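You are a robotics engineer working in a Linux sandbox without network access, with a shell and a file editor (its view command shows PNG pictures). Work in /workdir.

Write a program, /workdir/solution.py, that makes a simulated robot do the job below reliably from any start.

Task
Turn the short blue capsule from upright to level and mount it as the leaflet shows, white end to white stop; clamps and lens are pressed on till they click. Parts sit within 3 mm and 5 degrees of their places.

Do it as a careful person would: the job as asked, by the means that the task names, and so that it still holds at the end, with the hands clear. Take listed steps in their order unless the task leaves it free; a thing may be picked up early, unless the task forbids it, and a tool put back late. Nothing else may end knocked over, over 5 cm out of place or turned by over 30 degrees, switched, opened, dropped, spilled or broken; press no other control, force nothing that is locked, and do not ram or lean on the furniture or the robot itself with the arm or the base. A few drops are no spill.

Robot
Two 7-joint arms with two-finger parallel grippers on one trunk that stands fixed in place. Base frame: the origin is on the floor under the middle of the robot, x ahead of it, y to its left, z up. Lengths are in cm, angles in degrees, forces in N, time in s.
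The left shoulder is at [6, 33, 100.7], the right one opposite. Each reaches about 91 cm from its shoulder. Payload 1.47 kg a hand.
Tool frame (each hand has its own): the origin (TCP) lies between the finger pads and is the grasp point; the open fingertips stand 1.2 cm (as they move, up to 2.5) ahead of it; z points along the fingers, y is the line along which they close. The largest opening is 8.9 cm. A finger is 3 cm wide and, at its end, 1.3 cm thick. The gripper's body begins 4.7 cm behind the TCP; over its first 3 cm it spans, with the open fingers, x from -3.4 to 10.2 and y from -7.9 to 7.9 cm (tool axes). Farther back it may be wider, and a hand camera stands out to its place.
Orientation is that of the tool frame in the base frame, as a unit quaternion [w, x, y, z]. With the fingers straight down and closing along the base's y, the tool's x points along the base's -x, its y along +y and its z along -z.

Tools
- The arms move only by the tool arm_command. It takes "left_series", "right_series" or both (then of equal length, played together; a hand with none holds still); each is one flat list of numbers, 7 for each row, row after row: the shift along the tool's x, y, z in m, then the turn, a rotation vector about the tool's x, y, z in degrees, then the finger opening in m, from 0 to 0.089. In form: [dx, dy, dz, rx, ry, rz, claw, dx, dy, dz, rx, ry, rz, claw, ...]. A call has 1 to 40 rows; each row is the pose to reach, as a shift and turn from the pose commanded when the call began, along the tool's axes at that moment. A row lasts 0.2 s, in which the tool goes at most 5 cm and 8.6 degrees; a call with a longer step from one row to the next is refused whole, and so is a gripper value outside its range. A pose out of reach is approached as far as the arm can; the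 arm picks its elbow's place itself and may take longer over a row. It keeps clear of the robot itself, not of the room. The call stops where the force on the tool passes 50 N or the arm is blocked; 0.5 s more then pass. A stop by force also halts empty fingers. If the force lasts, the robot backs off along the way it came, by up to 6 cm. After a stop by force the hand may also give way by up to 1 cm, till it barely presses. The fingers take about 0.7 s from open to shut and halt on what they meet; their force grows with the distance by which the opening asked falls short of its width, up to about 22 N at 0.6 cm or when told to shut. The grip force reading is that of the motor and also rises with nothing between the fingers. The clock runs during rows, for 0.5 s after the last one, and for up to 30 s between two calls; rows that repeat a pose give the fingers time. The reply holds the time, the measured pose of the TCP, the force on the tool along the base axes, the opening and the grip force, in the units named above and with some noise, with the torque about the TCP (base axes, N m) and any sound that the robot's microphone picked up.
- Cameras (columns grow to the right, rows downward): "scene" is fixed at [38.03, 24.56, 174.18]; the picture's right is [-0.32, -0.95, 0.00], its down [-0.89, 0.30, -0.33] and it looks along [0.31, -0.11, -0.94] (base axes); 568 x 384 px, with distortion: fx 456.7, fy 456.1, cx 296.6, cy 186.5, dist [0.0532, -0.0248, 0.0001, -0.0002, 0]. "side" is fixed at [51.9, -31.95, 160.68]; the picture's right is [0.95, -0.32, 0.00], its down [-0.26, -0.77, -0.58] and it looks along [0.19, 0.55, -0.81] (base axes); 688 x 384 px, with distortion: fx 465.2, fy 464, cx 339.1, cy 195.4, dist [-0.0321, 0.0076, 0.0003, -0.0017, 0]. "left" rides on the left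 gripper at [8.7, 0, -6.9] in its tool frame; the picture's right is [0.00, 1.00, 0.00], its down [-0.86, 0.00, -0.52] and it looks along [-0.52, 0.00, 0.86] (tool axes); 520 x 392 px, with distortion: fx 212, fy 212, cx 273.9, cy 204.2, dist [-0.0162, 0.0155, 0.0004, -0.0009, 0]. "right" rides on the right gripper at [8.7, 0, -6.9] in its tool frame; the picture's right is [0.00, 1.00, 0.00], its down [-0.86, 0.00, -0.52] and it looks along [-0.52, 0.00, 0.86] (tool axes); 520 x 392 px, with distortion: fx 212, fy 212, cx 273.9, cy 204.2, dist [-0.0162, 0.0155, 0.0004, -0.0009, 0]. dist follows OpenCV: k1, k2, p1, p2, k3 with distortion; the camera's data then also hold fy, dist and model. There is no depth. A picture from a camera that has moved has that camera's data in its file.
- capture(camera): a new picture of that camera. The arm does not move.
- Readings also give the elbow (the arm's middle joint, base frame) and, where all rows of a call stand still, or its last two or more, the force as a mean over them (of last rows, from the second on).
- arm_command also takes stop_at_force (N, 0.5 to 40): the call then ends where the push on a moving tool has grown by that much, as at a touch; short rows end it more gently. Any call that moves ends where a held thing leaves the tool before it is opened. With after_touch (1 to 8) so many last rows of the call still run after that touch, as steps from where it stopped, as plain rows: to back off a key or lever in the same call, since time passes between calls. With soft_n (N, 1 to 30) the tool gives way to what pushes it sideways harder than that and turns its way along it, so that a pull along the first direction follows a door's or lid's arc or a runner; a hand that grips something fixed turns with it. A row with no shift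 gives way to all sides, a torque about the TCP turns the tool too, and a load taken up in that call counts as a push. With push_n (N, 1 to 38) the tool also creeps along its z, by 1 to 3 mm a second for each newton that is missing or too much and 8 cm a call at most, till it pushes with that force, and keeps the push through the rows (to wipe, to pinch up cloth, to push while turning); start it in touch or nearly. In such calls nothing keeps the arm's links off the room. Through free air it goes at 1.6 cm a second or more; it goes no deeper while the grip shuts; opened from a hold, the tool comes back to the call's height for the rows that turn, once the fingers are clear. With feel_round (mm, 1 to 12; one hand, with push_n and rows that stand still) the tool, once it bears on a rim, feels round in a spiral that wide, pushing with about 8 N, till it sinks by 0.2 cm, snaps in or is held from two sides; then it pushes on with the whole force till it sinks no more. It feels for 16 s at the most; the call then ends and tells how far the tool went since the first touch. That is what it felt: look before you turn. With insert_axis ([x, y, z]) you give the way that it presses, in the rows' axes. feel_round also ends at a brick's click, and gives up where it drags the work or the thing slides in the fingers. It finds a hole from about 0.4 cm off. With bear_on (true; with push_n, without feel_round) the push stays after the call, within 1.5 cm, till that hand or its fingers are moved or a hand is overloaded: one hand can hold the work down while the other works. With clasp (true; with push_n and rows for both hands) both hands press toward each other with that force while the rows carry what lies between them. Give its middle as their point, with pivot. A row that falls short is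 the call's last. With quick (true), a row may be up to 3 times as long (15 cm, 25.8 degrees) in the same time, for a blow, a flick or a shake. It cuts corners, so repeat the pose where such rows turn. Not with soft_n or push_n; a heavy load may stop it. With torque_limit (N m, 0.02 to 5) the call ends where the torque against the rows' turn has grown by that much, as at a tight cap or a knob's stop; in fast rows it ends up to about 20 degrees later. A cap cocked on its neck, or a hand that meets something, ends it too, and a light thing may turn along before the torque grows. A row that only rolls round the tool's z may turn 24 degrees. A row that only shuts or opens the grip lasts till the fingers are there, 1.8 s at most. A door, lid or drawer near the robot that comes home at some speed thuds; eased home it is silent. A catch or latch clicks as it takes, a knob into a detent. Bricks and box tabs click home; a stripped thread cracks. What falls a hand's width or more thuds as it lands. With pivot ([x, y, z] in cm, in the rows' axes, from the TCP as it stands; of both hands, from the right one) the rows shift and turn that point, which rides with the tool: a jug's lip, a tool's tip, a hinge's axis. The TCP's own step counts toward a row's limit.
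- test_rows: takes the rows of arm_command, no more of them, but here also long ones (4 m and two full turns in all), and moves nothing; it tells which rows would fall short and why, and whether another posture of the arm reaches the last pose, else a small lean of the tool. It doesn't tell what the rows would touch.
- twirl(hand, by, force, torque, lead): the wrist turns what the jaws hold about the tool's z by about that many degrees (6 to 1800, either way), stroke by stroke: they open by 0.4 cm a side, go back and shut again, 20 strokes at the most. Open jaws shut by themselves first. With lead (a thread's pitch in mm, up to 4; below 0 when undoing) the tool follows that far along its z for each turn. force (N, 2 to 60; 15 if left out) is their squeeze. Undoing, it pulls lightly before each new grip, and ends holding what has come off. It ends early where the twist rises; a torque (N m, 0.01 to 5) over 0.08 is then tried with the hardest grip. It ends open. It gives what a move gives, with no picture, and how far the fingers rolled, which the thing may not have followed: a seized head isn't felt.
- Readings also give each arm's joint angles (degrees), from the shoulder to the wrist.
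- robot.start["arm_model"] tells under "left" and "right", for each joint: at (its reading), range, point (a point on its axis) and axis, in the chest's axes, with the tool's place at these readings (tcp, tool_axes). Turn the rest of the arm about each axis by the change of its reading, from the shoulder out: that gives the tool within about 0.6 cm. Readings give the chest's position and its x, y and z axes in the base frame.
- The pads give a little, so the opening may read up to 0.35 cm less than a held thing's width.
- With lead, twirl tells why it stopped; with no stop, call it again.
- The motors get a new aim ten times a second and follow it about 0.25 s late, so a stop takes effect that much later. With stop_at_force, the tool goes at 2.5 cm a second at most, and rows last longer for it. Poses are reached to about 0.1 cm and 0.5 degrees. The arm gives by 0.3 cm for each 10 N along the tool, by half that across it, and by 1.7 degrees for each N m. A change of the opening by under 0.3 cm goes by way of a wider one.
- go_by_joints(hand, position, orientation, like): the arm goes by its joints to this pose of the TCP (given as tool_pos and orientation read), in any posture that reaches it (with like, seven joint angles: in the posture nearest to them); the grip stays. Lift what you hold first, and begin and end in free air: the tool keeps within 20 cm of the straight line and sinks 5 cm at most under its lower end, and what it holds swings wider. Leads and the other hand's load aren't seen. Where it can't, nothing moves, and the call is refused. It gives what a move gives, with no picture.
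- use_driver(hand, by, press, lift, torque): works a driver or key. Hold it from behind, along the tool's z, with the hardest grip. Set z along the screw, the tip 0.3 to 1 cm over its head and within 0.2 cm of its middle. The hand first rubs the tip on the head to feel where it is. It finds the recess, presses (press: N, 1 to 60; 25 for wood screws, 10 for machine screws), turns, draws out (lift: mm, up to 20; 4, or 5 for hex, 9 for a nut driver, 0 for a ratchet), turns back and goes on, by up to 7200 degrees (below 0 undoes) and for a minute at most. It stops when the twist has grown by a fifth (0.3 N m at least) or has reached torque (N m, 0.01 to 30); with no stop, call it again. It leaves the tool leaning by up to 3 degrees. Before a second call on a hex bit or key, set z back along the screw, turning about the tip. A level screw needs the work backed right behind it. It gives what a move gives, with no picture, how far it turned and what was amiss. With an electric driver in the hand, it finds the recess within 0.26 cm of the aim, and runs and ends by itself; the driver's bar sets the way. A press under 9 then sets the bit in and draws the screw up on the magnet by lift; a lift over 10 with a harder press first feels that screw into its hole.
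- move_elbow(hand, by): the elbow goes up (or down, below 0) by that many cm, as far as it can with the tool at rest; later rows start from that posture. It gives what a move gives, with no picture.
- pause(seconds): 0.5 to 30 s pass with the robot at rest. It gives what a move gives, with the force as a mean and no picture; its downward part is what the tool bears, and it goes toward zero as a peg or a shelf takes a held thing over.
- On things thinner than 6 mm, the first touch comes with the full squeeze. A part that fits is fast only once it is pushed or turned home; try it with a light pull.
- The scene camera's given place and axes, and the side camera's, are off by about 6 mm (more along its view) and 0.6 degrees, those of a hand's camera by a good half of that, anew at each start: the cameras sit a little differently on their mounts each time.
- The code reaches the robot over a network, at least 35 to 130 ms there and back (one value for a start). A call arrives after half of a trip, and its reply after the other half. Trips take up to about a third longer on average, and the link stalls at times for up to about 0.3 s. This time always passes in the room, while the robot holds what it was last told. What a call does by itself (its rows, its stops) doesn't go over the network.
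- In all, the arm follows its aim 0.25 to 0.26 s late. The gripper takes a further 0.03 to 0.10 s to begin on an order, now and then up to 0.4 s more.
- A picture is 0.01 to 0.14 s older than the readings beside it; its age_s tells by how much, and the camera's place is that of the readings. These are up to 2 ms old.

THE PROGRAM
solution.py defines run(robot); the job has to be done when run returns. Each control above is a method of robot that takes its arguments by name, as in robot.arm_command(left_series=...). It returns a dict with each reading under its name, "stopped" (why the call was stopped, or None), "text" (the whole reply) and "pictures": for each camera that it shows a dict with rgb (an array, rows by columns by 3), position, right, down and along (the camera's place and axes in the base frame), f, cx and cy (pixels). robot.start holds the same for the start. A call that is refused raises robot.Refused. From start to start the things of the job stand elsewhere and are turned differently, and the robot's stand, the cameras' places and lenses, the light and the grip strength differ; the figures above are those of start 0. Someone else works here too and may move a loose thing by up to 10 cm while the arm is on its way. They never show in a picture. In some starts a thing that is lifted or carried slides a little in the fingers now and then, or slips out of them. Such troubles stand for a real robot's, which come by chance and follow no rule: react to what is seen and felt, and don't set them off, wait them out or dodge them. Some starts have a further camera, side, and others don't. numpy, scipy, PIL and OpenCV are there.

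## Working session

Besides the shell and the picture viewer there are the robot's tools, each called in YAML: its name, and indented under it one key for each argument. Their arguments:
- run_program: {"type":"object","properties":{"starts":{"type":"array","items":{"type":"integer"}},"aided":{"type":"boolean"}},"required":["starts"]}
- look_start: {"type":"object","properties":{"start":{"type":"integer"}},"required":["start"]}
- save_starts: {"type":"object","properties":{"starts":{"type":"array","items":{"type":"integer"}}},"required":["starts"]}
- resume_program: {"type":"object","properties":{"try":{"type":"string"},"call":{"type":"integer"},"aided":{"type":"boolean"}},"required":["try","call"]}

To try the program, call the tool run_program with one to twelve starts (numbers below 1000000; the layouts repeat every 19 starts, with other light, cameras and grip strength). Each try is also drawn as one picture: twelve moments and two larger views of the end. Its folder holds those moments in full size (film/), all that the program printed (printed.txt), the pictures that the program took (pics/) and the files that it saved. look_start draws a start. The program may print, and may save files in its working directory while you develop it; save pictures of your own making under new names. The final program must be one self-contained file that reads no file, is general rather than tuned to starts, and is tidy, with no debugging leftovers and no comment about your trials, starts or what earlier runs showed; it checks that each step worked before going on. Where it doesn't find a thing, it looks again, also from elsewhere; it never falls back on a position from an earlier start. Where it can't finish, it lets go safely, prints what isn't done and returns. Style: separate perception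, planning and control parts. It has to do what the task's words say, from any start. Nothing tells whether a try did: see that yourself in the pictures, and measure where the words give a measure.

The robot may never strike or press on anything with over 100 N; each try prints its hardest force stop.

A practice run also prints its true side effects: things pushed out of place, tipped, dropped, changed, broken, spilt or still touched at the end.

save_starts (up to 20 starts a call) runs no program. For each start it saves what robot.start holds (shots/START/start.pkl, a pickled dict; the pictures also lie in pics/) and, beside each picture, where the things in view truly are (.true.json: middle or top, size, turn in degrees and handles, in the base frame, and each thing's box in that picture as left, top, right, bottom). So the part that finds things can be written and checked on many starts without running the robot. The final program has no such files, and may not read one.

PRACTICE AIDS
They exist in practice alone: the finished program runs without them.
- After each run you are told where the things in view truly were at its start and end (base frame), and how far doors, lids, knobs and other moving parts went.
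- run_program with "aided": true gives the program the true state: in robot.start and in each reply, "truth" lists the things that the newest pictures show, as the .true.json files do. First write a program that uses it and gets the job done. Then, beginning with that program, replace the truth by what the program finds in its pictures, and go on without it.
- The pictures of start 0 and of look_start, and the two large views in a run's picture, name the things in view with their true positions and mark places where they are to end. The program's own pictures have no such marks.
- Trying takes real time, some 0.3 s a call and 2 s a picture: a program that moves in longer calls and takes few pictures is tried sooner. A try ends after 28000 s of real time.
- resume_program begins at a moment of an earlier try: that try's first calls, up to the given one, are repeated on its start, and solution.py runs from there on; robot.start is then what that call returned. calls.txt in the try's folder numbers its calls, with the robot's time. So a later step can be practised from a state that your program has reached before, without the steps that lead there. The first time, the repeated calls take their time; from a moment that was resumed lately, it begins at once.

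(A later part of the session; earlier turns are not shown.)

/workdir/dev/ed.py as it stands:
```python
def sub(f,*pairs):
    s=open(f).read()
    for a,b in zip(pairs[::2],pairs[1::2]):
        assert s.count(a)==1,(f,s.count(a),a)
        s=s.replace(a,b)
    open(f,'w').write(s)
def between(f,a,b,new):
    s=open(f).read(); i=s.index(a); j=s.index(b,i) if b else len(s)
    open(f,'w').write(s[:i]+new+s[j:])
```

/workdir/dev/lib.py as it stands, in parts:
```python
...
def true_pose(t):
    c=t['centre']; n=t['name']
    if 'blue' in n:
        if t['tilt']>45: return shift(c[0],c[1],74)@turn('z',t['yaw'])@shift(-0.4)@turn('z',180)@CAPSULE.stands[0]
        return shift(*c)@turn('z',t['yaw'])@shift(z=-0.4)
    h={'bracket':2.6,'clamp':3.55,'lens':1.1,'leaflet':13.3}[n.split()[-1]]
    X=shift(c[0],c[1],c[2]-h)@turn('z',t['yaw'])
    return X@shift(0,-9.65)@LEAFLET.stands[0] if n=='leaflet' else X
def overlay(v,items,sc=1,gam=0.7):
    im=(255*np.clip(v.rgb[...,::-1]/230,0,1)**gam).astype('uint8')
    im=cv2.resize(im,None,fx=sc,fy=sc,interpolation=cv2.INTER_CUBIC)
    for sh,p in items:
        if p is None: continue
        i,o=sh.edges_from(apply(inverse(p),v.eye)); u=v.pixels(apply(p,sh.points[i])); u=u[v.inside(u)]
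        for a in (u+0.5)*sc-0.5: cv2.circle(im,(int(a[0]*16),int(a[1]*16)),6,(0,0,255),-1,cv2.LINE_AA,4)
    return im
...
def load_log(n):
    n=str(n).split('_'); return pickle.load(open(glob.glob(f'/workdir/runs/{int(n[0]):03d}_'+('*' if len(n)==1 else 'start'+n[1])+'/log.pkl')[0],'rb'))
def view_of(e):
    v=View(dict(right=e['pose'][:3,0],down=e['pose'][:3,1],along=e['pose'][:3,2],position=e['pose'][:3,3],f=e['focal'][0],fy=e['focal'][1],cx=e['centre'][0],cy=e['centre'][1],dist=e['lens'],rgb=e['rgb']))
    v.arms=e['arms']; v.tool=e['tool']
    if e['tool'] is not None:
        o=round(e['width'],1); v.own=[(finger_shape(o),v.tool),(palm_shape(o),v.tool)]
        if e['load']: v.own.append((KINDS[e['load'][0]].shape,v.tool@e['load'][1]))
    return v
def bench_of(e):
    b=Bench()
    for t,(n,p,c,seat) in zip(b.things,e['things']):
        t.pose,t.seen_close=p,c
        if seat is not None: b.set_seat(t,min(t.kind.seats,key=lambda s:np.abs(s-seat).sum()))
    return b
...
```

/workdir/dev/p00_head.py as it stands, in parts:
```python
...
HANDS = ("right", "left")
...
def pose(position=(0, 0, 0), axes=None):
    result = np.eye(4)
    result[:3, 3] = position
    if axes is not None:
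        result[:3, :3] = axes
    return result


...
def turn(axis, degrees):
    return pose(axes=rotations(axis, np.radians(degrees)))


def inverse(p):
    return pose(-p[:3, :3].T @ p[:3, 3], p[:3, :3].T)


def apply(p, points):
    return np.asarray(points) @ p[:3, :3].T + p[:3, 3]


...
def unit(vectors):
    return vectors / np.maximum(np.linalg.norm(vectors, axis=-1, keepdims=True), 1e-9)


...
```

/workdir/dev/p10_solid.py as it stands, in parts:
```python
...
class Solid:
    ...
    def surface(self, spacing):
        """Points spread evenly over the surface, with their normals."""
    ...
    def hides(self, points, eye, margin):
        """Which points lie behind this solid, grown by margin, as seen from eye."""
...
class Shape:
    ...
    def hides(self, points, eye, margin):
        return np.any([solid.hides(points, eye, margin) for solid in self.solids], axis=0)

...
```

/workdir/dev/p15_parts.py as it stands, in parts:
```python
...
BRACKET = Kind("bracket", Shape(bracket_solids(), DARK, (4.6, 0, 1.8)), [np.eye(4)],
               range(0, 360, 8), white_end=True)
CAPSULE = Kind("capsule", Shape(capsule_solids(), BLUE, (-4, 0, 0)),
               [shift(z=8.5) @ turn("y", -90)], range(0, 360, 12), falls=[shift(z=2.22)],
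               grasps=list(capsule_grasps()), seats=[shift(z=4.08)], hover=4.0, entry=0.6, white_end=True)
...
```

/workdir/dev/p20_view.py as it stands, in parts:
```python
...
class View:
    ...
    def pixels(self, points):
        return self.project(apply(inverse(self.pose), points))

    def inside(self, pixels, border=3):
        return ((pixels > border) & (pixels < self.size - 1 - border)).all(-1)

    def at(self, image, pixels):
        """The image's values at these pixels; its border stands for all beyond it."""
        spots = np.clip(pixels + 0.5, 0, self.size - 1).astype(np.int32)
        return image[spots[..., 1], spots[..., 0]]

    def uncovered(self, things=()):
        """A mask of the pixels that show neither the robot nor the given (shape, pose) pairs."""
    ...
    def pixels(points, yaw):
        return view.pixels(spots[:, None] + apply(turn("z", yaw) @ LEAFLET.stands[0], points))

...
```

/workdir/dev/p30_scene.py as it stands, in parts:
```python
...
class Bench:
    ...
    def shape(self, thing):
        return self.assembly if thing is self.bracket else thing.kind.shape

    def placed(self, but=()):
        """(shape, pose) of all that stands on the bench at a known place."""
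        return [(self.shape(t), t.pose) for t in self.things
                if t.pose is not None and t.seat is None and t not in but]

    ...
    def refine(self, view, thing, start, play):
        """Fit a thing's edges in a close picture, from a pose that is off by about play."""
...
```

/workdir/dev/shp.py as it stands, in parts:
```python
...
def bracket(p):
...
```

```bash
cd /workdir/runs; grep -n -B22 -A6 "EVENT capsule" 023_start5/printed.txt | cut -c1-220 | head -60; echo; grep -n -B16 -A6 "EVENT capsule" 023_start12/printed.txt | cut -c1-220 | head -50
```

```text
22-   #9 t=26.7 r goj  at [ 55.49 -38.68 100.93] e[-0.01 -0.07  0.02] F[-0.2 -0.1  0.1] w8.91 q[-15   0  13 112 -13  63  66]  
23-   #10 t=29.5 r goj  at [52.55  0.92 93.33] e[-0.01 -0.11 -0.06] F[ 0.4  0.4 -0.4] w8.91 q[ 43  14  -1 110 -28  46 132]  
24-   #11 t=31.5 r rows3  at [52.56  1.1  93.38] e[-0.    0.07 -0.01] F[-0.06 -0.09  0.01] w8.91   
25-  look 2 right 0.9s [-0.26  0.12  0.26  0.07 -0.09 -0.08]
26-    detect bracket 0.84 [61.04 -2.19 74.  ] ERR [-0.01  0.04  0.    0.    0.    0.  ] tilt0 1.3s
27-    refine bracket [61.17 -2.28 74.  ] d [ 0.06  0.14  0.   -0.1 ] 0.88 ERR [ 0.05  0.18  0.    0.    0.   -0.1 ] tilt0
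28-== inspect
29-   #13 t=35.6 r goj  at [ 59.44 -11.91  95.77] e[-0.03 -0.01 -0.02] F[0.3 0.6 0.8] w8.91 q[ 28  10  -6 111  -1  43 132]  
30-   #14 t=36.8 r goj  at [ 64.37 -27.12 100.39] e[-0.   -0.11  0.03] F[-0.5 -0.1  0.3] w8.91 q[ 15   6 -13 113  25  40 132]  
31-   #15 t=38.0 r rows3  at [ 64.34 -27.14 100.39] e[-0.03 -0.13  0.03] F[0.11 0.06 0.2 ] w8.91   
32-  look 3 right 0.7s [-0.25  0.11  0.27  0.03 -0.14 -0.09]
33-    detect capsule 1.04 [ 70.9 -23.1  82.5] ERR [ 0.   -0.18 -0.07  1.5  -0.    0.  ] tilt90 1.0s
34-    refine capsule [ 70.6  -23.36  82.5 ] d [ 0.   -0.12  0.37 -0.  ] 0.92 ERR [ 0.   -0.31  0.3  -0.62 -0.   -0.  ] tilt90
35-ROUTE capsule right g31 c=0.5 q=[   6   24  -11  123  -45  -34 -149] at [ 70.6  -23.36  82.5 ] -> right g31 c=0.1 q=[ 22  26   0 104  40  41 -88] at [61.17 -2.28 78.08] SEAT 2.1s
36-== take
37-   #17 t=44.8 r goj  at [ 68.33 -35.07 100.45] e[-0.07 -0.09 -0.06] F[-0.5 -0.2 -1.1] w8.91 q[  8   8 -10 118  -3  16  41]  
38-   #18 t=47.5 r goj  at [ 69.76 -33.45 101.59] e[ 0.03 -0.05 -0.08] F[0.2 0.  0.6] w8.91 q[  4   9 -10 123 -38  -7 -42]  
39-   #19 t=50.2 r goj  at [ 64.88 -25.62  99.73] e[ 0.   -0.14 -0.11] F[ 0.4 -0.4 -0.1] w8.91 q[   4   11  -12  130  -57  -31 -140]  
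40-   #20 t=51.0 r rows1  at [ 64.88 -25.66  99.75] e[ 0.   -0.18 -0.09] F[ 0.4  -0.02 -0.37] w8.91   
41-   #21 t=52.1 r rows3  at [ 64.83 -25.64  99.74] e[-0.05 -0.16 -0.11] F[ 0.  -0.8 -0.4] w8.91   
42-  look 4 right 0.8s [-0.26  0.12  0.26  0.07 -0.09 -0.09]
43-    refine capsule [ 70.61 -23.24  82.5 ] d [ 0.    0.11 -0.05 -0.  ] 0.88 ERR [ 0.   -0.2   0.25 -0.65 -0.   -0.  ] tilt90
44:EVENT capsule (array([ 70.4, -23.1,  82.5]), 90, -159.0) -> [ 63.2 -26.8  76.6] 0 21.0 tcp dist 14.3
45-   #23 t=54.7 r rows5  at [ 64.81 -25.57  95.38] e[-0.08 -0.21 -0.13] F[-0.4  0.2  0.4] w8.91   
46-  look 5 right 0.7s [-0.26  0.13  0.26  0.1  -0.07 -0.11]
47-    refine capsule [ 70.74 -23.35  82.5 ] d [ 0.   -0.15 -0.08 -0.  ] 0.06 ERR [  8.27   0.52   6.3   -0.6  -90.    -0.6 ] tilt0
48-    detect capsule 0.13 [ 68.31 -22.04  82.5 ] ERR [  6.48   2.62   6.3   89.69 -53.36  89.69] tilt0 0.7s
49-    detect capsule 0.15 [ 81.26 -12.59  82.5 ] ERR [ 21.95   6.8    6.3   18.82  88.56 -18.82] tilt0 1.0s
50-Trying again: the capsule is no longer where it was.

25-  look 2 right 0.7s [-0.21  0.56  0.24  0.16  0.04  0.03]
26-    detect bracket 0.79 [ 72.72 -16.38  74.  ] ERR [ 0.08 -0.04  0.    0.    0.   -0.5 ] tilt0 1.6s
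27-    refine bracket [ 72.76 -16.5   74.  ] d [ 0.11 -0.05  0.    0.29] 0.89 ERR [ 0.19 -0.08  0.    0.    0.   -0.21] tilt0
28-== inspect
29-   #13 t=35.4 r goj  at [ 58.13 -14.67 103.55] e[0.03 0.01 0.01] F[ 0.  -0.1 -0.1] w8.87 q[  8   3  10 107   5  55 152]  
30-   #14 t=36.9 r goj  at [ 46.78 -26.45 100.37] e[-0.15 -0.08  0.01] F[-0.2 -0.1 -0.7] w8.87 q[-25 -36  32 148  32  38 156]  
31-   #15 t=38.1 r rows3  at [ 46.94 -26.42 100.48] e[ 0.01 -0.05  0.12] F[-0.07 -0.12  0.25] w8.87   
32-  look 3 right 0.8s [-0.21  0.55  0.24  0.12  0.02  0.02]
33-    detect capsule 1.13 [ 56.1  -24.25  82.5 ] ERR [ 0.   -0.03 -0.16  0.5  -0.    0.  ] tilt90 1.0s
34-    refine capsule [ 55.69 -24.4   82.5 ] d [ 0.   -0.29  0.32  0.  ] 0.92 ERR [ 0.   -0.33  0.16  0.56 -0.    0.  ] tilt90
35-ROUTE capsule left g36 c=0.1 q=[  51   38    1   82  -40   30 -120] at [ 55.69 -24.4   82.5 ] -> left g36 c=0.4 q=[ 44  60  12  65   8   6 -23] at [ 59.24 -33.    76.22] DOWN 2.3s
36-== take
37-   #17 t=44.8 r goj  at [ 46.37 -42.27 104.6 ] e[ 0.08 -0.   -0.09] F[ 0.  -0.4  0.2] w8.87 q[-34 -25  15 132  16  59  78]  
38-   #18 t=47.1 r goj  at [ 34.31 -61.51 107.29] e[-0.04 -0.1  -0.04] F[-0.1  0.5  0.1] w8.87 q[-43 -15  -2 115  -1  80   0]  
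39-   #19 t=49.6 l goj  at [ 55.85  48.44 104.79] e[ 0.    0.17 -0.01] F[0.  0.4 0.3] w8.89 q[-19   0   7 108 -14  63 -39]  
40-   #20 t=51.9 l goj  at [ 66.86  16.17 101.27] e[-0.03  0.03 -0.05] F[ 0.3  0.1 -0.4] w8.89 q[ 20  15   1  99 -28  47 -78]  
41:EVENT capsule (array([ 55.6, -24. ,  82.5]), 90, 157.0) -> [ 61.9 -22.7  77.5] 153 171.0 tcp dist 13.9
42-   #21 t=53.4 l goj  at [ 51.54 -22.53  95.72] e[ 0.03  0.14 -0.03] F[ 1.3 -0.2  0.4] w8.89 q[  53   30    2   91  -43   31 -116]  
43:EVENT capsule (array([ 61.9, -22.7,  77.5]), 153, 171.0) -> [ 59.8 -24.7  76.3] 141 170.0 tcp dist 21.0
44-   #22 t=55.0 l rows1  at [ 51.35 -22.78  95.7 ] e[-0.16 -0.11 -0.05] F[ 0.17 -0.15  0.05] w8.89   
45-   #23 t=56.1 l rows3  at [ 51.36 -22.77  95.71] e[-0.15 -0.1  -0.04] F[-0.08 -0.09 -0.04] w8.89   
46-  look 4 left 0.8s [-0.01 -0.11  0.41 -0.02  0.09  0.18]
47-    refine capsule [ 55.63 -24.38  82.5 ] d [ 0.   -0.01  0.06  0.  ] 0.23 ERR [  6.2   -0.41   4.56 -11.93  -0.    -0.  ] tilt141
48-    detect capsule 0.65 [ 53.84 -23.9   82.5 ] ERR [  6.2   -0.25   6.4  104.5    0.     0.  ] tilt141 1.1s
49-    detect capsule 0.65 [ 53.84 -23.9   82.5 ] ERR [  6.2   -0.25   6.4  104.5    0.     0.  ] tilt141 1.2s
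```

View /workdir/runs/023_start5/film.png

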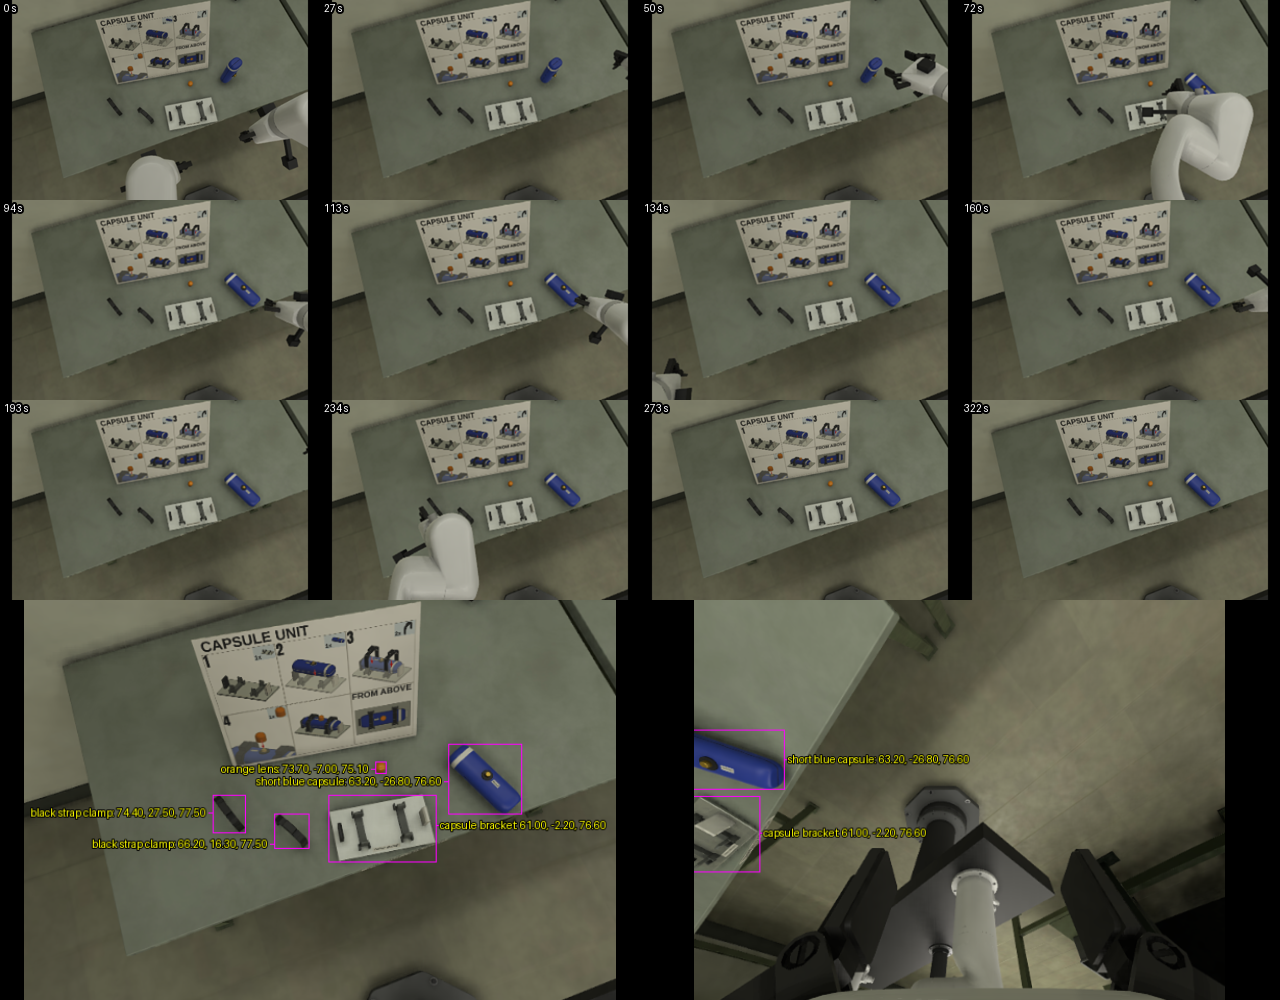

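```bash
cd /workdir/runs; grep -n -B12 -A1 "slipped" 023_start11/printed.txt | cut -c1-200 | grep -v "detect\|refine"; echo; grep -n -B14 -A8 "slipped" 023_start9/printed.txt | cut -c1-200| grep -v "detect\|refine"; echo;  grep -n -B10 -A1 "slipped" 018_start4/printed.txt | cut -c1-200| grep -v "detect\|refine"
```

```text
97-   #61 t=134.1 l rows4  at [57.   -5.94 79.79] e[-0.07  0.13  0.07] F[-0.3 -0.8 -0.3] w8.87   
98-  look 14 left 0.8s [ 0.39 -0.26 -0.21  0.2   0.03 -0.04]
100-   #63 t=137.2 l rows4 {'stop_at_force': 6} at [56.95 -5.85 76.7 ] e[-0.03  0.03 -0.02] F[ 0.2 -0.5 -0.2] w8.87   
101-   #64 t=139.5 l rows1  at [56.96 -5.88 76.74] e[-0.02 -0.    0.02] F[-0.05 -0.1   0.79] w5.54   
102-   #65 t=142.7 l rows13  at [57.14 -5.86 87.14] e[ 0.16  0.02 -0.07] F[-0.3 -0.1 -1.2] w5.54   
103-  look 15 left 0.0s 
104-    grip capsule d [ 0.12  0.01  0.08 -0.27  0.53  0.31] 0.71 ERR [ 0.3   0.03 -0.12 -0.27 -0.53 -0.65] tilt1 2.2s
105-== mount
106-EVENT capsule (array([57. , -5.9, 87.1]), 1, 0.0) -> [61.  -5.3 76.7] 6 -28.0 tcp dist 23.5
107-   #67 t=147.9 l goj  at [68.37 14.64 87.11] e[-0.04 -0.08 -0.17] F[ 0.3 -0.6  0.8] w0.0 q[15 41  2 74 -2 66  1] stopped (left hand): the held thing left the tool; the commanded pose is now the me
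108:Trying again: the capsule slipped out of the fingers.
109-   #68 t=149.9 l rows7  at [68.52 14.56 95.67] e[ 0.15 -0.08  0.16] F[ 0.6  0.1 -1.1] w0.0   
--
149-   #89 t=191.3 l rows1  at [61.1  -4.93 77.12] e[-0.08  0.05  0.23] F[-0.01 -0.02  0.26] w5.6   
150-   #90 t=194.6 l rows13  at [61.32 -5.03 87.6 ] e[ 0.14 -0.05  0.01] F[-0.1  0.1 -2.1] w5.6   
151-  look 22 left 0.0s 
152-    grip capsule d [-0.02  0.03 -0.08  0.07  0.6   0.19] 0.72 ERR [ 0.22 -0.04  0.01  0.11 -0.6  -0.05] tilt1 0.1s
153-== mount
154-   #92 t=196.5 l goj  at [68.34 14.98 87.4 ] e[-0.05  0.24 -0.11] F[-0.1  0.1 -1.2] w5.6 q[16 33  0 89  0 48 -1]  
155-   #93 t=197.8 l rows3  at [68.47 14.79 87.4 ] e[ 0.08  0.05 -0.11] F[-0.08 -0.1  -1.33] w5.6   
156-   #94 t=199.6 l rows6  at [65.09  4.25 87.67] e[-0.1   0.03  0.14] F[-0.4 -0.7 -1.4] w5.6   
157-  look 23 left 0.0s 
158-    grip capsule d [-0. -0. -0.  0.  0.  0.] 0.68 ERR [ 0.06 -0.01  0.08  0.04 -0.19 -0.25] tilt1 0.1s
159-EVENT capsule (array([65.2,  4.2, 87.2]), 1, -17.0) -> [68.6 14.7 79.5] 16 -16.0 tcp dist 11.2
160-   #96 t=201.7 l rows6  at [68.21 15.02 87.7 ] e[-0.18  0.28  0.19] F[ 0.5 -0.1 -0.3] w0.0   
161:Trying again: the capsule slipped out of the fingers.
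162-   #97 t=202.6 l rows6  at [68.19 14.99 87.66] e[-0.02 -0.03 -8.  ] F[ 0.   0.4 -0.1] w0.0  stopped in row 1 (left hand): the held thing left the tool; the commanded pose is now the measured one 

183-  look 23 left 0.7s [-0.03  0.32  0.7   0.08  0.   -0.08]
185-   #115 t=204.9 l rows4  at [68.5  26.26 85.66] e[ 0.04 -0.08  0.08] F[0.7 0.3 0.1] w5.23   
186-  look 24 left 0.8s [-0.04  0.33  0.71  0.1   0.01 -0.05]
188-   #117 t=208.0 l rows4 {'stop_at_force': 6} at [68.69 26.13 82.54] e[ 0.1  -0.05 -0.04] F[-0.2 -0.4  0.4] w5.23   
189-   #118 t=209.6 l rows1  at [68.68 26.13 82.51] e[ 0.09 -0.05 -0.07] F[ 0.03 -0.06  0.1 ] w2.79   
190-   #119 t=212.8 l rows13  at [68.52 26.26 93.04] e[-0.07  0.08 -0.  ] F[0.2 0.1 1.6] w2.79   
191-  look 25 left 0.0s 
192-    grip clamp d [-0.02  0.    0.14  0.01  0.5   0.02] 0.91 ERR [-0.08 -0.01 -0.09 -0.18  0.5  -0.01] tilt0 0.1s
193-== set_down
194-   #121 t=215.8 l goj  at [66.22 16.91 93.03] e[ 0.11  0.1  -0.03] F[ 0.  -0.1  0.6] w2.79 q[14 32  2 80 -1 69 22]  
195-EVENT clamp0 (array([66.3, 16.9, 87.6]), 0, -174.0) -> [82.4 11.2 78.3] 108 86.0 tcp dist 11.2
196-   #122 t=218.5 l goj  at [62.26  8.   93.12] e[ 0.05 -0.   -0.01] F[ 0.  -0.5 -0.9] w0.01 q[ 21  30   4  82  -2  68 -62] stopped (left hand): the held thing left the tool; the commanded pose is n
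197:Trying again: the clamp slipped out of the fingers.
198-== overview
199-EVENT clamp0 (array([82.4, 11.2, 78.3]), 108, 86.0) -> [77.5 11.6 77.5] 180 88.0 tcp dist 46.9
200-   #123 t=220.8 l goj  at [ 57.    42.34 102.4 ] e[ 0.06 -0.1   0.05] F[ 0.3 -0.4 -0.2] w0.01 q[ -6   8  -5  98   0  74 -31]  
201-   #124 t=223.0 l goj  at [ 34.57  61.34 107.38] e[ 0.1  -0.09  0.07] F[-0.3  0.5 -1.2] w0.01 q[-43 -15  -2 115  -1  80   1]  
202-  look 26 scene 0.0s 
203-  look 27 side 0.0s 

54-   #30 t=64.5 r rows4  at [ 59.35 -39.78  85.25] e[ 0.09  0.03 -0.07] F[-0.3, 0.2, 0.5] w8.88   
55-  look 8 right 1.0s 
57-   #32 t=68.0 r rows4 {'stop_at_force': 6} at [ 61.78 -39.06  83.86] e[-0.14  0.1   0.04] F[-0.1, 0.3, 0.6] w8.88   
58-   #33 t=69.6 r rows1  at [ 61.77 -39.1   83.9 ] e[-0.15  0.06  0.08] F[-1.0, 0.4, 1.9] w5.61   
59-   #34 t=72.8 r rows13  at [ 61.97 -39.2   94.44] e[ 0.05 -0.04  0.1 ] F[-0.4, -0.1, -1.6] w5.61   
60-  look 9 right 0.0s 
61-    grip capsule d [ 0.21 -0.    0.09 -0.13  0.45 -0.1 ] 0.90 ERR [ -0.05   0.18   0.7  144.55   0.32   0.31] tilt90 0.2s
62-== mount
63-   #36 t=75.9 r goj  at [ 68.34 -27.77  95.45] e[-0.05  0.05 -0.06] F[0.2, -0.4, 0.5] w0.0 q[ -5  13   5 117  96  28  -1] stopped (right hand): the held thing left the tool; the commanded pose is n
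64:Trying again: the capsule slipped out of the fingers.
65-   #37 t=77.1 r rows3  at [ 68.44 -27.77  97.35] e[0.1 0.  0.2] F[0.6, 0.8, -0.3] w0.0   
```

```bash
cd /workdir/runs; for s in 018_start* 023_start*; do echo "$s: $(grep -E '^    grip' $s/printed.txt | grep -v 'd \[[ -]*0\. *[ -]*0\. *[ -]*0\. *[ -]*0\. *[ -]*0\. *[ -]*0\.\]' | cut -c10-150 | head -5)"; done
```

```text
018_start0: capsule d [0.23 0.01 0.02 0.26 0.17 0.12] 0.71 ERR [   0.09   -0.06    0.84 -166.01   -0.27    0.09] tilt90 2.7s
capsule d [-0.02  0.    0.    0.05  0.04 -0.02] 0.72 ERR [ 0.2   0.04 -0.06 -0.05  0.02 -0.43] tilt0 0.2s
capsule d [ 0.01  0.   -0.01  0.05 -0.06 -0.02] 0.71 ERR [ 0.16 -0.09 -0.09  0.    0.08 -0.43] tilt0 0.2s
capsule d [-0.   -0.    0.01  0.03  0.03 -0.01] 0.71 ERR [ 0.15  0.05 -0.1   0.03  0.06 -0.42] tilt0 0.2s
capsule d [ 0.    0.   -0.    0.03 -0.06 -0.02] 0.71 ERR [ 0.12 -0.05 -0.01  0.07  0.12 -0.41] tilt0 0.2s
018_start1: capsule d [-0.1  -0.01  0.31 -0.18  0.32  0.25] 0.91 ERR [  -0.12   -0.23    0.61 -123.91    0.05   -0.49] tilt90 0.1s
capsule d [ 0.05 -0.02 -0.08  0.11 -0.5   0.22] 0.88 ERR [-0.07 -0.05  0.39 -0.08 -0.63  0.01] tilt0 0.1s
capsule d [-0.04  0.01  0.09 -0.09  0.32 -0.09] 0.88 ERR [-0.02  0.01  0.05  0.21  0.05 -0.32] tilt0 0.1s
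clamp d [0.1  0.   0.26 0.24 0.32 0.05] 0.88 ERR [ 0.1  -0.1  -0.11 -0.07  0.39  0.41] tilt0 0.1s
clamp d [ 0.11 -0.01  0.   -0.1  -0.98  0.05] 0.96 ERR [ 0.16 -0.16 -0.09  0.2  -1.19  0.32] tilt1 0.1s
018_start2: capsule d [0.09 0.01 0.27 0.01 0.47 0.09] 0.81 ERR [ -0.     0.16   0.8  145.78   0.06   0.64] tilt90 0.1s
capsule d [ 0.01 -0.    0.02  0.03 -0.04  0.08] 0.89 ERR [-0.14 -0.01  0.01 -0.17  0.21 -0.52] tilt0 0.1s
capsule d [ 0.01  0.01 -0.01  0.01 -0.11  0.01] 0.91 ERR [-0.03 -0.02  0.01 -0.19  0.1  -0.52] tilt0 0.2s
clamp d [-0.21  0.01  0.15  0.31  0.14  0.09] 0.88 ERR [ 0.08  0.01 -0.03 -0.14  0.22 -0.44] tilt0 0.1s
clamp d [-0.03 -0.01  0.02 -0.07  0.33  0.02] 0.89 ERR [ 0.06 -0.01 -0.24 -0.02  0.07  0.32] tilt0 0.1s
018_start4: capsule d [ 0.21 -0.    0.09 -0.13  0.45 -0.1 ] 0.90 ERR [ -0.05   0.18   0.7  144.55   0.32   0.31] tilt90 0.2s
capsule d [ 0.06  0.01 -0.01 -0.04  0.39  0.09] 0.66 ERR [ 0.08  0.01  0.03 -0.14 -0.39 -0.29] tilt1 0.1s
capsule d [ 0.    0.    0.02 -0.11  0.19 -0.05] 0.67 ERR [ 0.08  0.05 -0.09 -0.15 -0.4  -0.56] tilt0 0.2s
capsule d [-0.   -0.    0.01 -0.09 -0.01  0.02] 0.70 ERR [ 0.15 -0.11  0.02  0.08  0.13 -0.06] tilt1 0.2s
capsule d [-0.01  0.    0.2   0.06 -0.27  0.04] 0.72 ERR [ 0.17 -0.04 -0.02 -0.17 -0.28 -0.47] tilt0 2.6s
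023_start0: capsule d [0.26 0.   0.05 0.27 0.05 0.02] 0.78 ERR [   0.1     0.1     0.82 -174.4    -0.2    -0.04] tilt90 2.1s
clamp d [-0.05  0.    0.12  0.17  0.51  0.03] 0.95 ERR [-0.07 -0.04 -0.16 -0.01  0.51 -0.09] tilt0 0.1s
lens d [-0.1   0.01  0.1  -0.04 -1.62  0.01] 0.96 ERR [-0.02  0.15 -0.21 -0.01 -1.94 -0.  ] tilt1 0.0s
023_start10: capsule d [ 0.06 -0.01  0.11 -0.05  0.91  0.09] 0.89 ERR [ -0.17   0.19   0.7  158.6    0.01   1.15] tilt90 0.1s
capsule d [0.01 0.01 0.09 0.02 0.36 0.13] 0.66 ERR [ 0.1   0.12  0.08  0.02 -0.36 -0.38] tilt0 0.1s
capsule d [ 0.06 -0.   -0.01 -0.19 -0.11 -0.02] 0.67 ERR [ 0.19  0.01  0.11 -0.1   0.22 -0.33] tilt0 2.0s
clamp d [ 0.02 -0.01  0.39  0.17  0.02  0.06] 0.87 ERR [-0.19 -0.13 -0.04 -0.04 -0.01 -0.13] tilt0 0.1s
clamp d [-0.03  0.    0.18  0.11  0.17 -0.14] 0.98 ERR [ 0.01 -0.02 -0.11  0.06  0.32 -0.4 ] tilt0 0.1s
023_start11: capsule d [-1.09  0.    0.82  0.01 -1.94  0.25] 0.37 ERR [   1.23   -0.03    0.81 -172.35   -0.24   -3.07] tilt89 2.0s
capsule d [-1.12 -0.    0.81 -0.01 -2.24  0.25] 0.36 ERR [ 1.01 -0.09 -0.15 -0.13  2.21 -0.13] tilt1 2.2s
capsule d [ 0.12  0.01  0.08 -0.27  0.53  0.31] 0.71 ERR [ 0.3   0.03 -0.12 -0.27 -0.53 -0.65] tilt1 2.2s
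capsule d [-0.02  0.03 -0.08  0.07  0.6   0.19] 0.72 ERR [ 0.22 -0.04  0.01  0.11 -0.6  -0.05] tilt1 0.1s
023_start12: 
023_start13: capsule d [ 0.2   0.   -0.04  0.02  0.52  0.01] 0.81 ERR [ -0.2    0.09   0.62 160.91  -0.12   0.77] tilt90 0.1s
clamp d [ 0.08  0.    0.12  0.26  0.46 -0.01] 0.88 ERR [-0.06 -0.01 -0.13 -0.04  0.46 -0.05] tilt0 0.1s
clamp d [-0.    0.01  0.12  0.    0.16 -0.1 ] 0.98 ERR [-0.01 -0.03 -0.1  -0.23  0.1  -0.47] tilt0 0.1s
clamp d [-0.24  0.    0.1  -0.02  0.22 -0.15] 0.90 ERR [-0.   -0.01 -0.21  0.1   0.22 -0.29] tilt0 0.1s
lens d [-0.06  0.    0.33 -0.01  1.75 -0.  ] 1.00 ERR [-0.04  0.17 -0.08  0.12  1.75 -0.  ] tilt0 0.1s
023_start2: capsule d [0.04 0.01 0.07 0.05 0.59 0.11] 0.80 ERR [ -0.08   0.19   0.69 128.78   0.27   0.57] tilt90 0.1s
clamp d [-0.06  0.01  0.16  0.45  0.08  0.06] 0.85 ERR [ 0.02  0.07 -0.18 -0.2   0.09 -0.65] tilt0 0.1s
clamp d [-0.11  0.    0.2   0.19  0.23  0.12] 0.89 ERR [ 0.03 -0.07 -0.22 -0.35  0.16 -0.34] tilt0 0.1s
lens d [-0.05  0.    0.    0.   -0.48 -0.  ] 1.00 ERR [-0.07 -0.1  -0.02 -0.01 -0.29 -0.  ] tilt0 0.1s
023_start3: capsule d [0.08 0.   0.11 0.   0.93 0.03] 0.78 ERR [  -0.01    0.03    0.82 -179.3     0.03   -1.22] tilt90 0.1s
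clamp d [-0.04 -0.01  0.16 -0.16  0.35  0.13] 0.90 ERR [-0.   -0.12 -0.08  0.03  0.35  0.27] tilt0 0.1s
clamp d [ 0.06  0.01  0.13  0.1  -0.32 -0.03] 0.84 ERR [ 0.07 -0.03  0.02 -0.1  -0.32  0.14] tilt0 0.1s
clamp d [ 0.05 -0.01  0.04 -0.01 -0.02 -0.06] 0.90 ERR [-0.09  0.08 -0.06  0.06 -0.02 -0.33] tilt0 0.1s
023_start5: 
023_start6: capsule d [ 0.    0.02  0.25  0.29  0.27 -0.12] 0.72 ERR [  -0.03   -0.27    0.63 -140.39    0.27   -0.28] tilt90 0.1s
clamp d [-0.08 -0.01  0.19 -0.04  0.45 -0.09] 0.88 ERR [ 0.09 -0.09 -0.02 -0.12  0.4   0.19] tilt0 0.1s
clamp d [-0.09  0.    0.19  0.2   0.14 -0.03] 0.86 ERR [-0.04 -0.12 -0.17 -0.26  0.14 -0.03] tilt0 0.1s
clamp d [ 0.09  0.01  0.05  0.07 -0.51 -0.07] 0.87 ERR [ 0.18  0.05 -0.06 -0.03 -0.51  0.41] tilt0 0.1s
lens d [-0.08 -0.01  0.05  0.01 -1.03 -0.01] 0.96 ERR [ 0.02  0.09 -0.09  0.06 -1.03  0.  ] tilt0 0.0s
023_start7: capsule d [ 0.21  0.01  0.04 -0.04  1.02  0.03] 0.82 ERR [ -0.12   0.1    0.75 162.32   0.21   1.47] tilt90 0.1s
capsule d [ 0.13 -0.    0.22  0.06 -0.43 -0.01] 0.83 ERR [-0.11  0.    0.03  0.09 -0.2   0.24] tilt1 0.1s
clamp d [ 0.05  0.    0.03 -0.03 -0.04 -0.04] 0.86 ERR [ 0.03  0.05  0.01  0.01 -0.04 -0.44] tilt0 0.1s
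clamp d [ 0.21  0.    0.71 -0.06  1.47  0.04] 0.89 ERR [-0.02  0.03 -0.09  0.19  1.49 -0.25] tilt1 1.7s
023_start8: capsule d [0.04 0.   0.21 0.09 0.48 0.  ] 0.77 ERR [  -0.08   -0.1     0.75 -179.47    0.14   -0.76] tilt90 0.1s
clamp d [ 0.04 -0.01  0.09 -0.18  0.5   0.06] 0.87 ERR [-0.04  0.07  0.02  0.23  0.5   0.38] tilt0 0.1s
clamp d [ 0.   -0.01  0.2  -0.01  0.69  0.02] 0.82 ERR [0.14 0.   0.01 0.12 0.69 0.36] tilt0 0.1s
clamp d [-0.06 -0.    0.2   0.05  0.37 -0.06] 0.95 ERR [-0.02  0.07 -0.14 -0.01  0.49 -0.29] tilt0 0.1s
lens d [ 0.16 -0.01  0.12  0.03 -0.35 -0.  ] 0.93 ERR [ 0.02 -0.   -0.07  0.07 -0.35  0.  ] tilt0 0.1s
023_start9: capsule d [ 0.03  0.    0.17 -0.17  0.48  0.09] 0.85 ERR [ -0.12   0.14   0.71 178.28   0.27   0.74] tilt90 0.1s
capsule d [-0.16 -0.02  0.36  0.15 -2.43  0.19] 0.76 ERR [-0.07  0.04  0.21 -0.15 -2.71  0.17] tilt1 0.1s
capsule d [-0.08  0.02  0.12  0.02  0.88 -0.09] 0.92 ERR [-0.14 -0.09  0.11  0.16  0.82 -0.18] tilt1 0.1s
clamp d [-0.    0.    0.21  0.17 -0.03  0.  ] 0.90 ERR [ 0.02  0.04 -0.1  -0.02  0.02 -0.44] tilt0 0.1s
clamp d [-0.    0.    0.25 -0.01  0.14  0.07] 0.89 ERR [-0.03  0.07 -0.14 -0.04 -0.02 -0.07] tilt0 0.1s
```

```bash
cd /workdir/dev; export OMP_NUM_THREADS=1 OPENBLAS_NUM_THREADS=1; grep -E "look [0-9] |bracket" ../runs/023_start3/printed.txt | head -8 | cut -c1-160;  grep -E "look [0-9] |bracket" ../runs/023_start9/printed.txt | head -8| cut -c1-160; cat > t.py <<'E'
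exec(open('lib.py').read())
ims=[]
for n in('23_3','23_9','23_0'):
    L=load_log(n); row=[]
    e=[e for e in L if e['cam'] in HANDS][0]; v=view_of(e); b=bench_of(L[4])
    c=v.pixels(b.bracket.pose[:3,3]).astype(int); im=overlay(v,[],1)
    im=cv2.copyMakeBorder(im,120,120,120,120,0)[c[1]+20:c[1]+220,c[0]+20:c[0]+220]
    ims.append(cv2.resize(im,None,fx=2.5,fy=2.5,interpolation=cv2.INTER_CUBIC))
cv2.imwrite('/workdir/m1.png',np.hstack(ims))
E
python t.py
```

```text
  look 0 scene 0.0s 
  look 1 side 0.0s 
    detect bracket 0.81 [ 70.1  -10.64  74.  ] ERR [-1.62  0.23  0.    0.    0.    1.  ] tilt0 3.9s
    detect bracket 0.73 [71.7  -8.64 74.  ] ERR [0.79 1.12 0.   0.   0.   1.  ] tilt0 5.5s
  look 2 right 0.8s [ 0.13  0.25 -0.02  0.09  0.11  0.06]
    detect bracket 0.69 [71.7  -9.84 74.  ] ERR [   0.17    0.09    0.     -0.     -0.   -179.  ] tilt0 1.8s
    detect bracket 0.69 [71.7  -9.84 74.  ] ERR [   0.17    0.09    0.     -0.     -0.   -179.  ] tilt0 2.8s
    refine bracket [71.73 -9.88 74.  ] d [-0.    0.05  0.   -0.43] 0.87 ERR [   0.17    0.03    0.     -0.     -0.   -179.43] tilt0
  look 0 scene 0.0s 
  look 1 side 0.0s 
    detect bracket 0.74 [ 71.66 -10.64  74.  ] ERR [ -0.67   1.64   0.     0.     0.   179.5 ] tilt0 5.1s
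    detect bracket 0.84 [ 73.6  -11.47  74.  ] ERR [0.68 0.02 0.   0.   0.   0.  ] tilt0 4.7s
  look 2 right 0.7s [ 0.2   0.42 -0.72  0.02 -0.15 -0.22]
    detect bracket 0.64 [ 73.09 -11.85  74.  ] ERR [   0.06   -0.09    0.     -0.     -0.   -180.  ] tilt0 1.6s
    detect bracket 0.64 [ 73.09 -11.85  74.  ] ERR [   0.06   -0.09    0.     -0.     -0.   -180.  ] tilt0 3.3s
    refine bracket [ 73.13 -11.89  74.  ] d [-0.01  0.05  0.   -0.66] 0.86 ERR [  0.07  -0.14   0.     0.     0.   179.34] tilt0
```

View /workdir/m1.png

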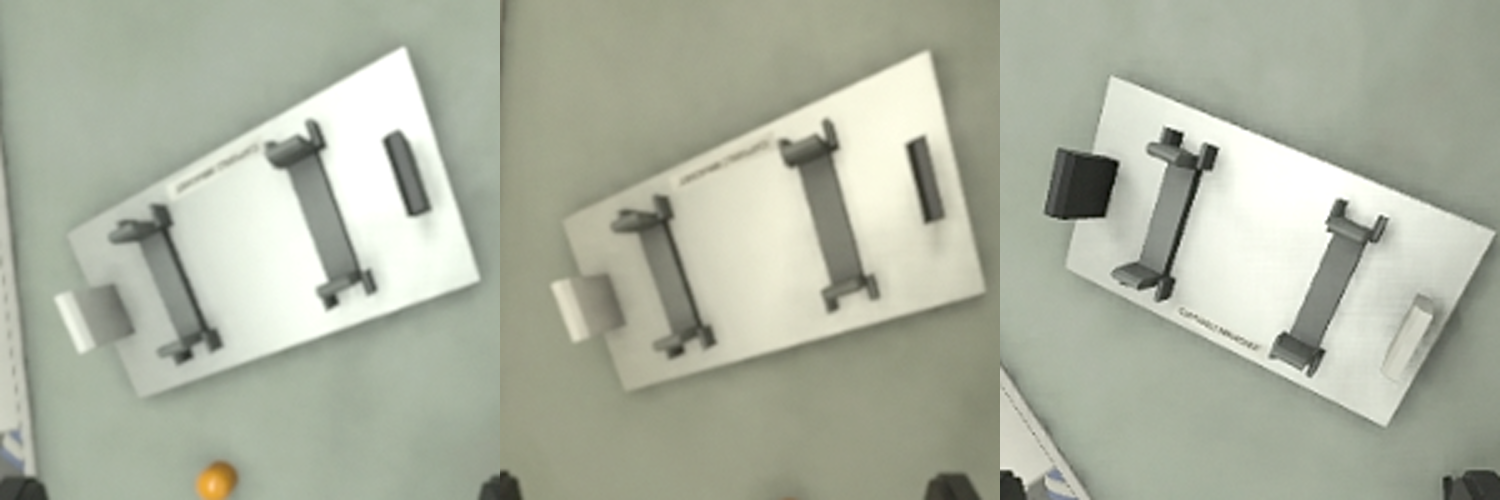

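```bash
cd /workdir/dev; export OMP_NUM_THREADS=1 OPENBLAS_NUM_THREADS=1; cat > t.py <<'E'
exec(open('lib.py').read())
def lightness(view,shape,p,mask,q):
    mark=shape.solids[0].surface(0.2)[0]; out=[]; n=[]
    level=view.rgb[...,:2].mean(2)+1
    for c in (p,p@turn('z',180)):
        shown=mark[~shape.hides(mark,apply(inverse(c),view.eye),-0.02)]
        sp=view.pixels(apply(c,shown)); seen=view.at(mask,sp)>0
        n.append(seen.sum())
        out.append(np.percentile(view.at(level,sp)[seen],q) if seen.sum()>10 else np.nan)
    return np.log(out[0]/out[1])
for n in ['18_1','18_4']+['23_%d'%k for k in(0,2,3,5,6,7,8,9,10,11,12,13)]:
    L=load_log(n); res={BRACKET:[],CAPSULE:[]}
    for i,e in enumerate(L[:14]):
        if e['cam'] not in HANDS or not e['truth']: continue
        v=view_of(e); b=bench_of(L[min(i+1,len(L)-1)])
        if b.parts[0].seat is not None: break
        for th in (b.bracket,b.parts[0]):
            ts=[t for t in e['truth'] if t['name'].split()[-1]==th.kind.name]
            if not ts or th.pose is None or not th.seen_close or (th.kind is CAPSULE and ts[0]['tilt'] not in(0,90)): continue
            if not v.inside(v.pixels(apply(th.pose,th.kind.shape.corners))).all(): continue
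            tp=true_pose(ts[0]); p,s=b.refine(v,th,tp,0.4)
            if s>0.5: res[th.kind].append('/'.join('%.1f'%lightness(v,th.kind.shape,p,v.uncovered(b.placed([th,b.leaflet])),q) for q in (30,50)))
    print(n,'B',*res[BRACKET],'  C',*res[CAPSULE])
E
python t.py
```

```text
18_1 B 1.6/1.5 nan/nan   C 1.2/1.1 1.2/1.2 1.1/1.1
18_4 B 1.2/1.2 1.5/1.1 nan/nan   C 1.3/1.1 1.0/1.1 1.4/1.4 1.0/1.1 1.3/1.2
23_0 B 1.8/1.8 1.3/1.4 1.3/1.2 1.2/1.1 1.2/1.1 1.1/1.2 1.0/0.8 nan/nan   C 1.3/1.2 0.8/0.8 0.8/0.7 1.1/1.1 1.5/1.4
23_2 B 1.3/1.2 1.5/1.5 nan/nan   C 1.3/1.1 1.0/1.0 1.3/1.3
23_3 B 0.5/0.4 1.4/1.4 1.5/1.5 1.5/1.5 1.5/1.5 1.6/1.7 1.4/1.5 nan/nan   C 1.4/1.3 1.3/1.3 1.4/1.4
23_5 B 1.4/1.3 1.6/1.6 0.4/0.4 1.4/1.3 1.6/1.6   C 1.3/1.3
23_6 B 0.9/0.8 1.5/1.5   C 1.2/1.2 1.2/1.2 1.4/1.4 1.1/1.4 1.4/1.4
23_7 B 0.5/0.6 1.6/1.6 nan/nan   C 1.3/1.2 1.2/1.2 1.4/1.4
23_8 B 2.0/2.0 nan/nan   C 1.3/1.3 1.2/1.2 1.4/1.4
23_9 B -0.1/-0.1 1.5/1.5 1.4/1.5 1.5/1.5 1.5/1.5 1.5/1.5 nan/nan   C 1.4/1.3 1.1/1.1 1.4/1.4
23_10 B 0.5/0.4 1.4/1.5 1.5/1.5 1.3/1.4   C 1.2/1.2 1.2/1.2 1.1/1.2 1.0/1.0 1.0/1.0 1.0/1.0
23_11 B 0.6/0.6   C 1.3/1.2 nan/nan 0.3/0.3 1.3/1.2 1.7/1.6 1.1/1.2 1.1/1.0 1.0/0.9
23_12 B 0.4/0.1 1.3/1.2 1.0/0.9 1.2/1.0 1.0/0.9 0.8/0.8 nan/nan 1.0/1.0   C 1.3/1.2
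23_13 B 1.4/1.4 1.5/1.3 nan/nan   C 1.1/1.2 1.1/1.2 1.3/1.3
```

```bash
cd /workdir/dev; export OMP_NUM_THREADS=1 OPENBLAS_NUM_THREADS=1; python - <<'E'
from ed import *
sub('t.py',"mark=shape.solids[0].surface(0.2)[0]; out","mark,normals=shape.solids[0].surface(0.2); out",
"shown=mark[~shape.hides(mark,apply(inverse(c),view.eye),-0.02)]","eye=apply(inverse(c),view.eye); shown=mark[((normals*unit(eye-mark)).sum(1)>0.5)&~shape.hides(mark,eye,-0.02)]")
E
python t.py
```

```text
18_1 B 1.9/1.9 nan/nan   C nan/nan 1.2/1.2 1.1/1.1
18_4 B 1.3/1.2 1.6/1.6 nan/nan   C nan/nan 1.1/1.1 1.4/1.4 1.2/1.2 1.4/1.3
23_0 B 2.2/2.1 1.4/1.2 1.6/1.8 1.5/1.4 1.2/1.2 nan/nan 1.3/1.3 nan/nan   C nan/nan nan/nan nan/nan nan/nan nan/nan
23_2 B 1.6/1.3 1.5/1.6 nan/nan   C nan/nan 1.0/1.0 1.3/1.3
23_3 B 0.3/0.3 1.4/1.4 1.5/1.5 1.5/1.5 1.5/1.5 1.6/1.5 1.4/1.4 nan/nan   C nan/nan 1.4/1.4 1.4/1.4
23_5 B 1.4/1.5 1.6/1.7 1.4/1.3 1.4/1.4 1.6/1.7   C nan/nan
23_6 B 1.2/0.9 1.6/1.5   C nan/nan 1.2/1.2 1.5/1.5 1.4/1.4 1.5/1.6
23_7 B 1.5/1.2 1.6/1.6 nan/nan   C nan/nan 1.2/1.2 1.4/1.4
23_8 B 2.1/2.1 nan/nan   C nan/nan 1.2/1.2 1.4/1.4
23_9 B 0.5/0.5 1.4/1.5 1.4/1.5 1.5/1.5 1.5/1.5 1.5/1.5 nan/nan   C nan/nan 1.1/1.1 1.5/1.5
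23_10 B 1.1/0.7 1.4/1.5 1.5/1.6 1.4/1.4   C nan/nan 1.3/1.3 1.1/1.2 1.1/1.1 1.1/1.1 1.1/1.1
23_11 B 0.6/0.6   C nan/nan nan/nan nan/nan nan/nan 1.7/1.7 1.3/1.2 1.0/1.0 0.8/0.8
23_12 B 0.9/0.6 1.9/1.6 1.3/1.3 0.3/0.4 1.4/1.5 1.6/1.2 nan/nan 1.3/1.3   C nan/nan
23_13 B 1.8/1.9 1.6/1.6 nan/nan   C 1.4/1.4 1.2/1.2 1.3/1.3
```

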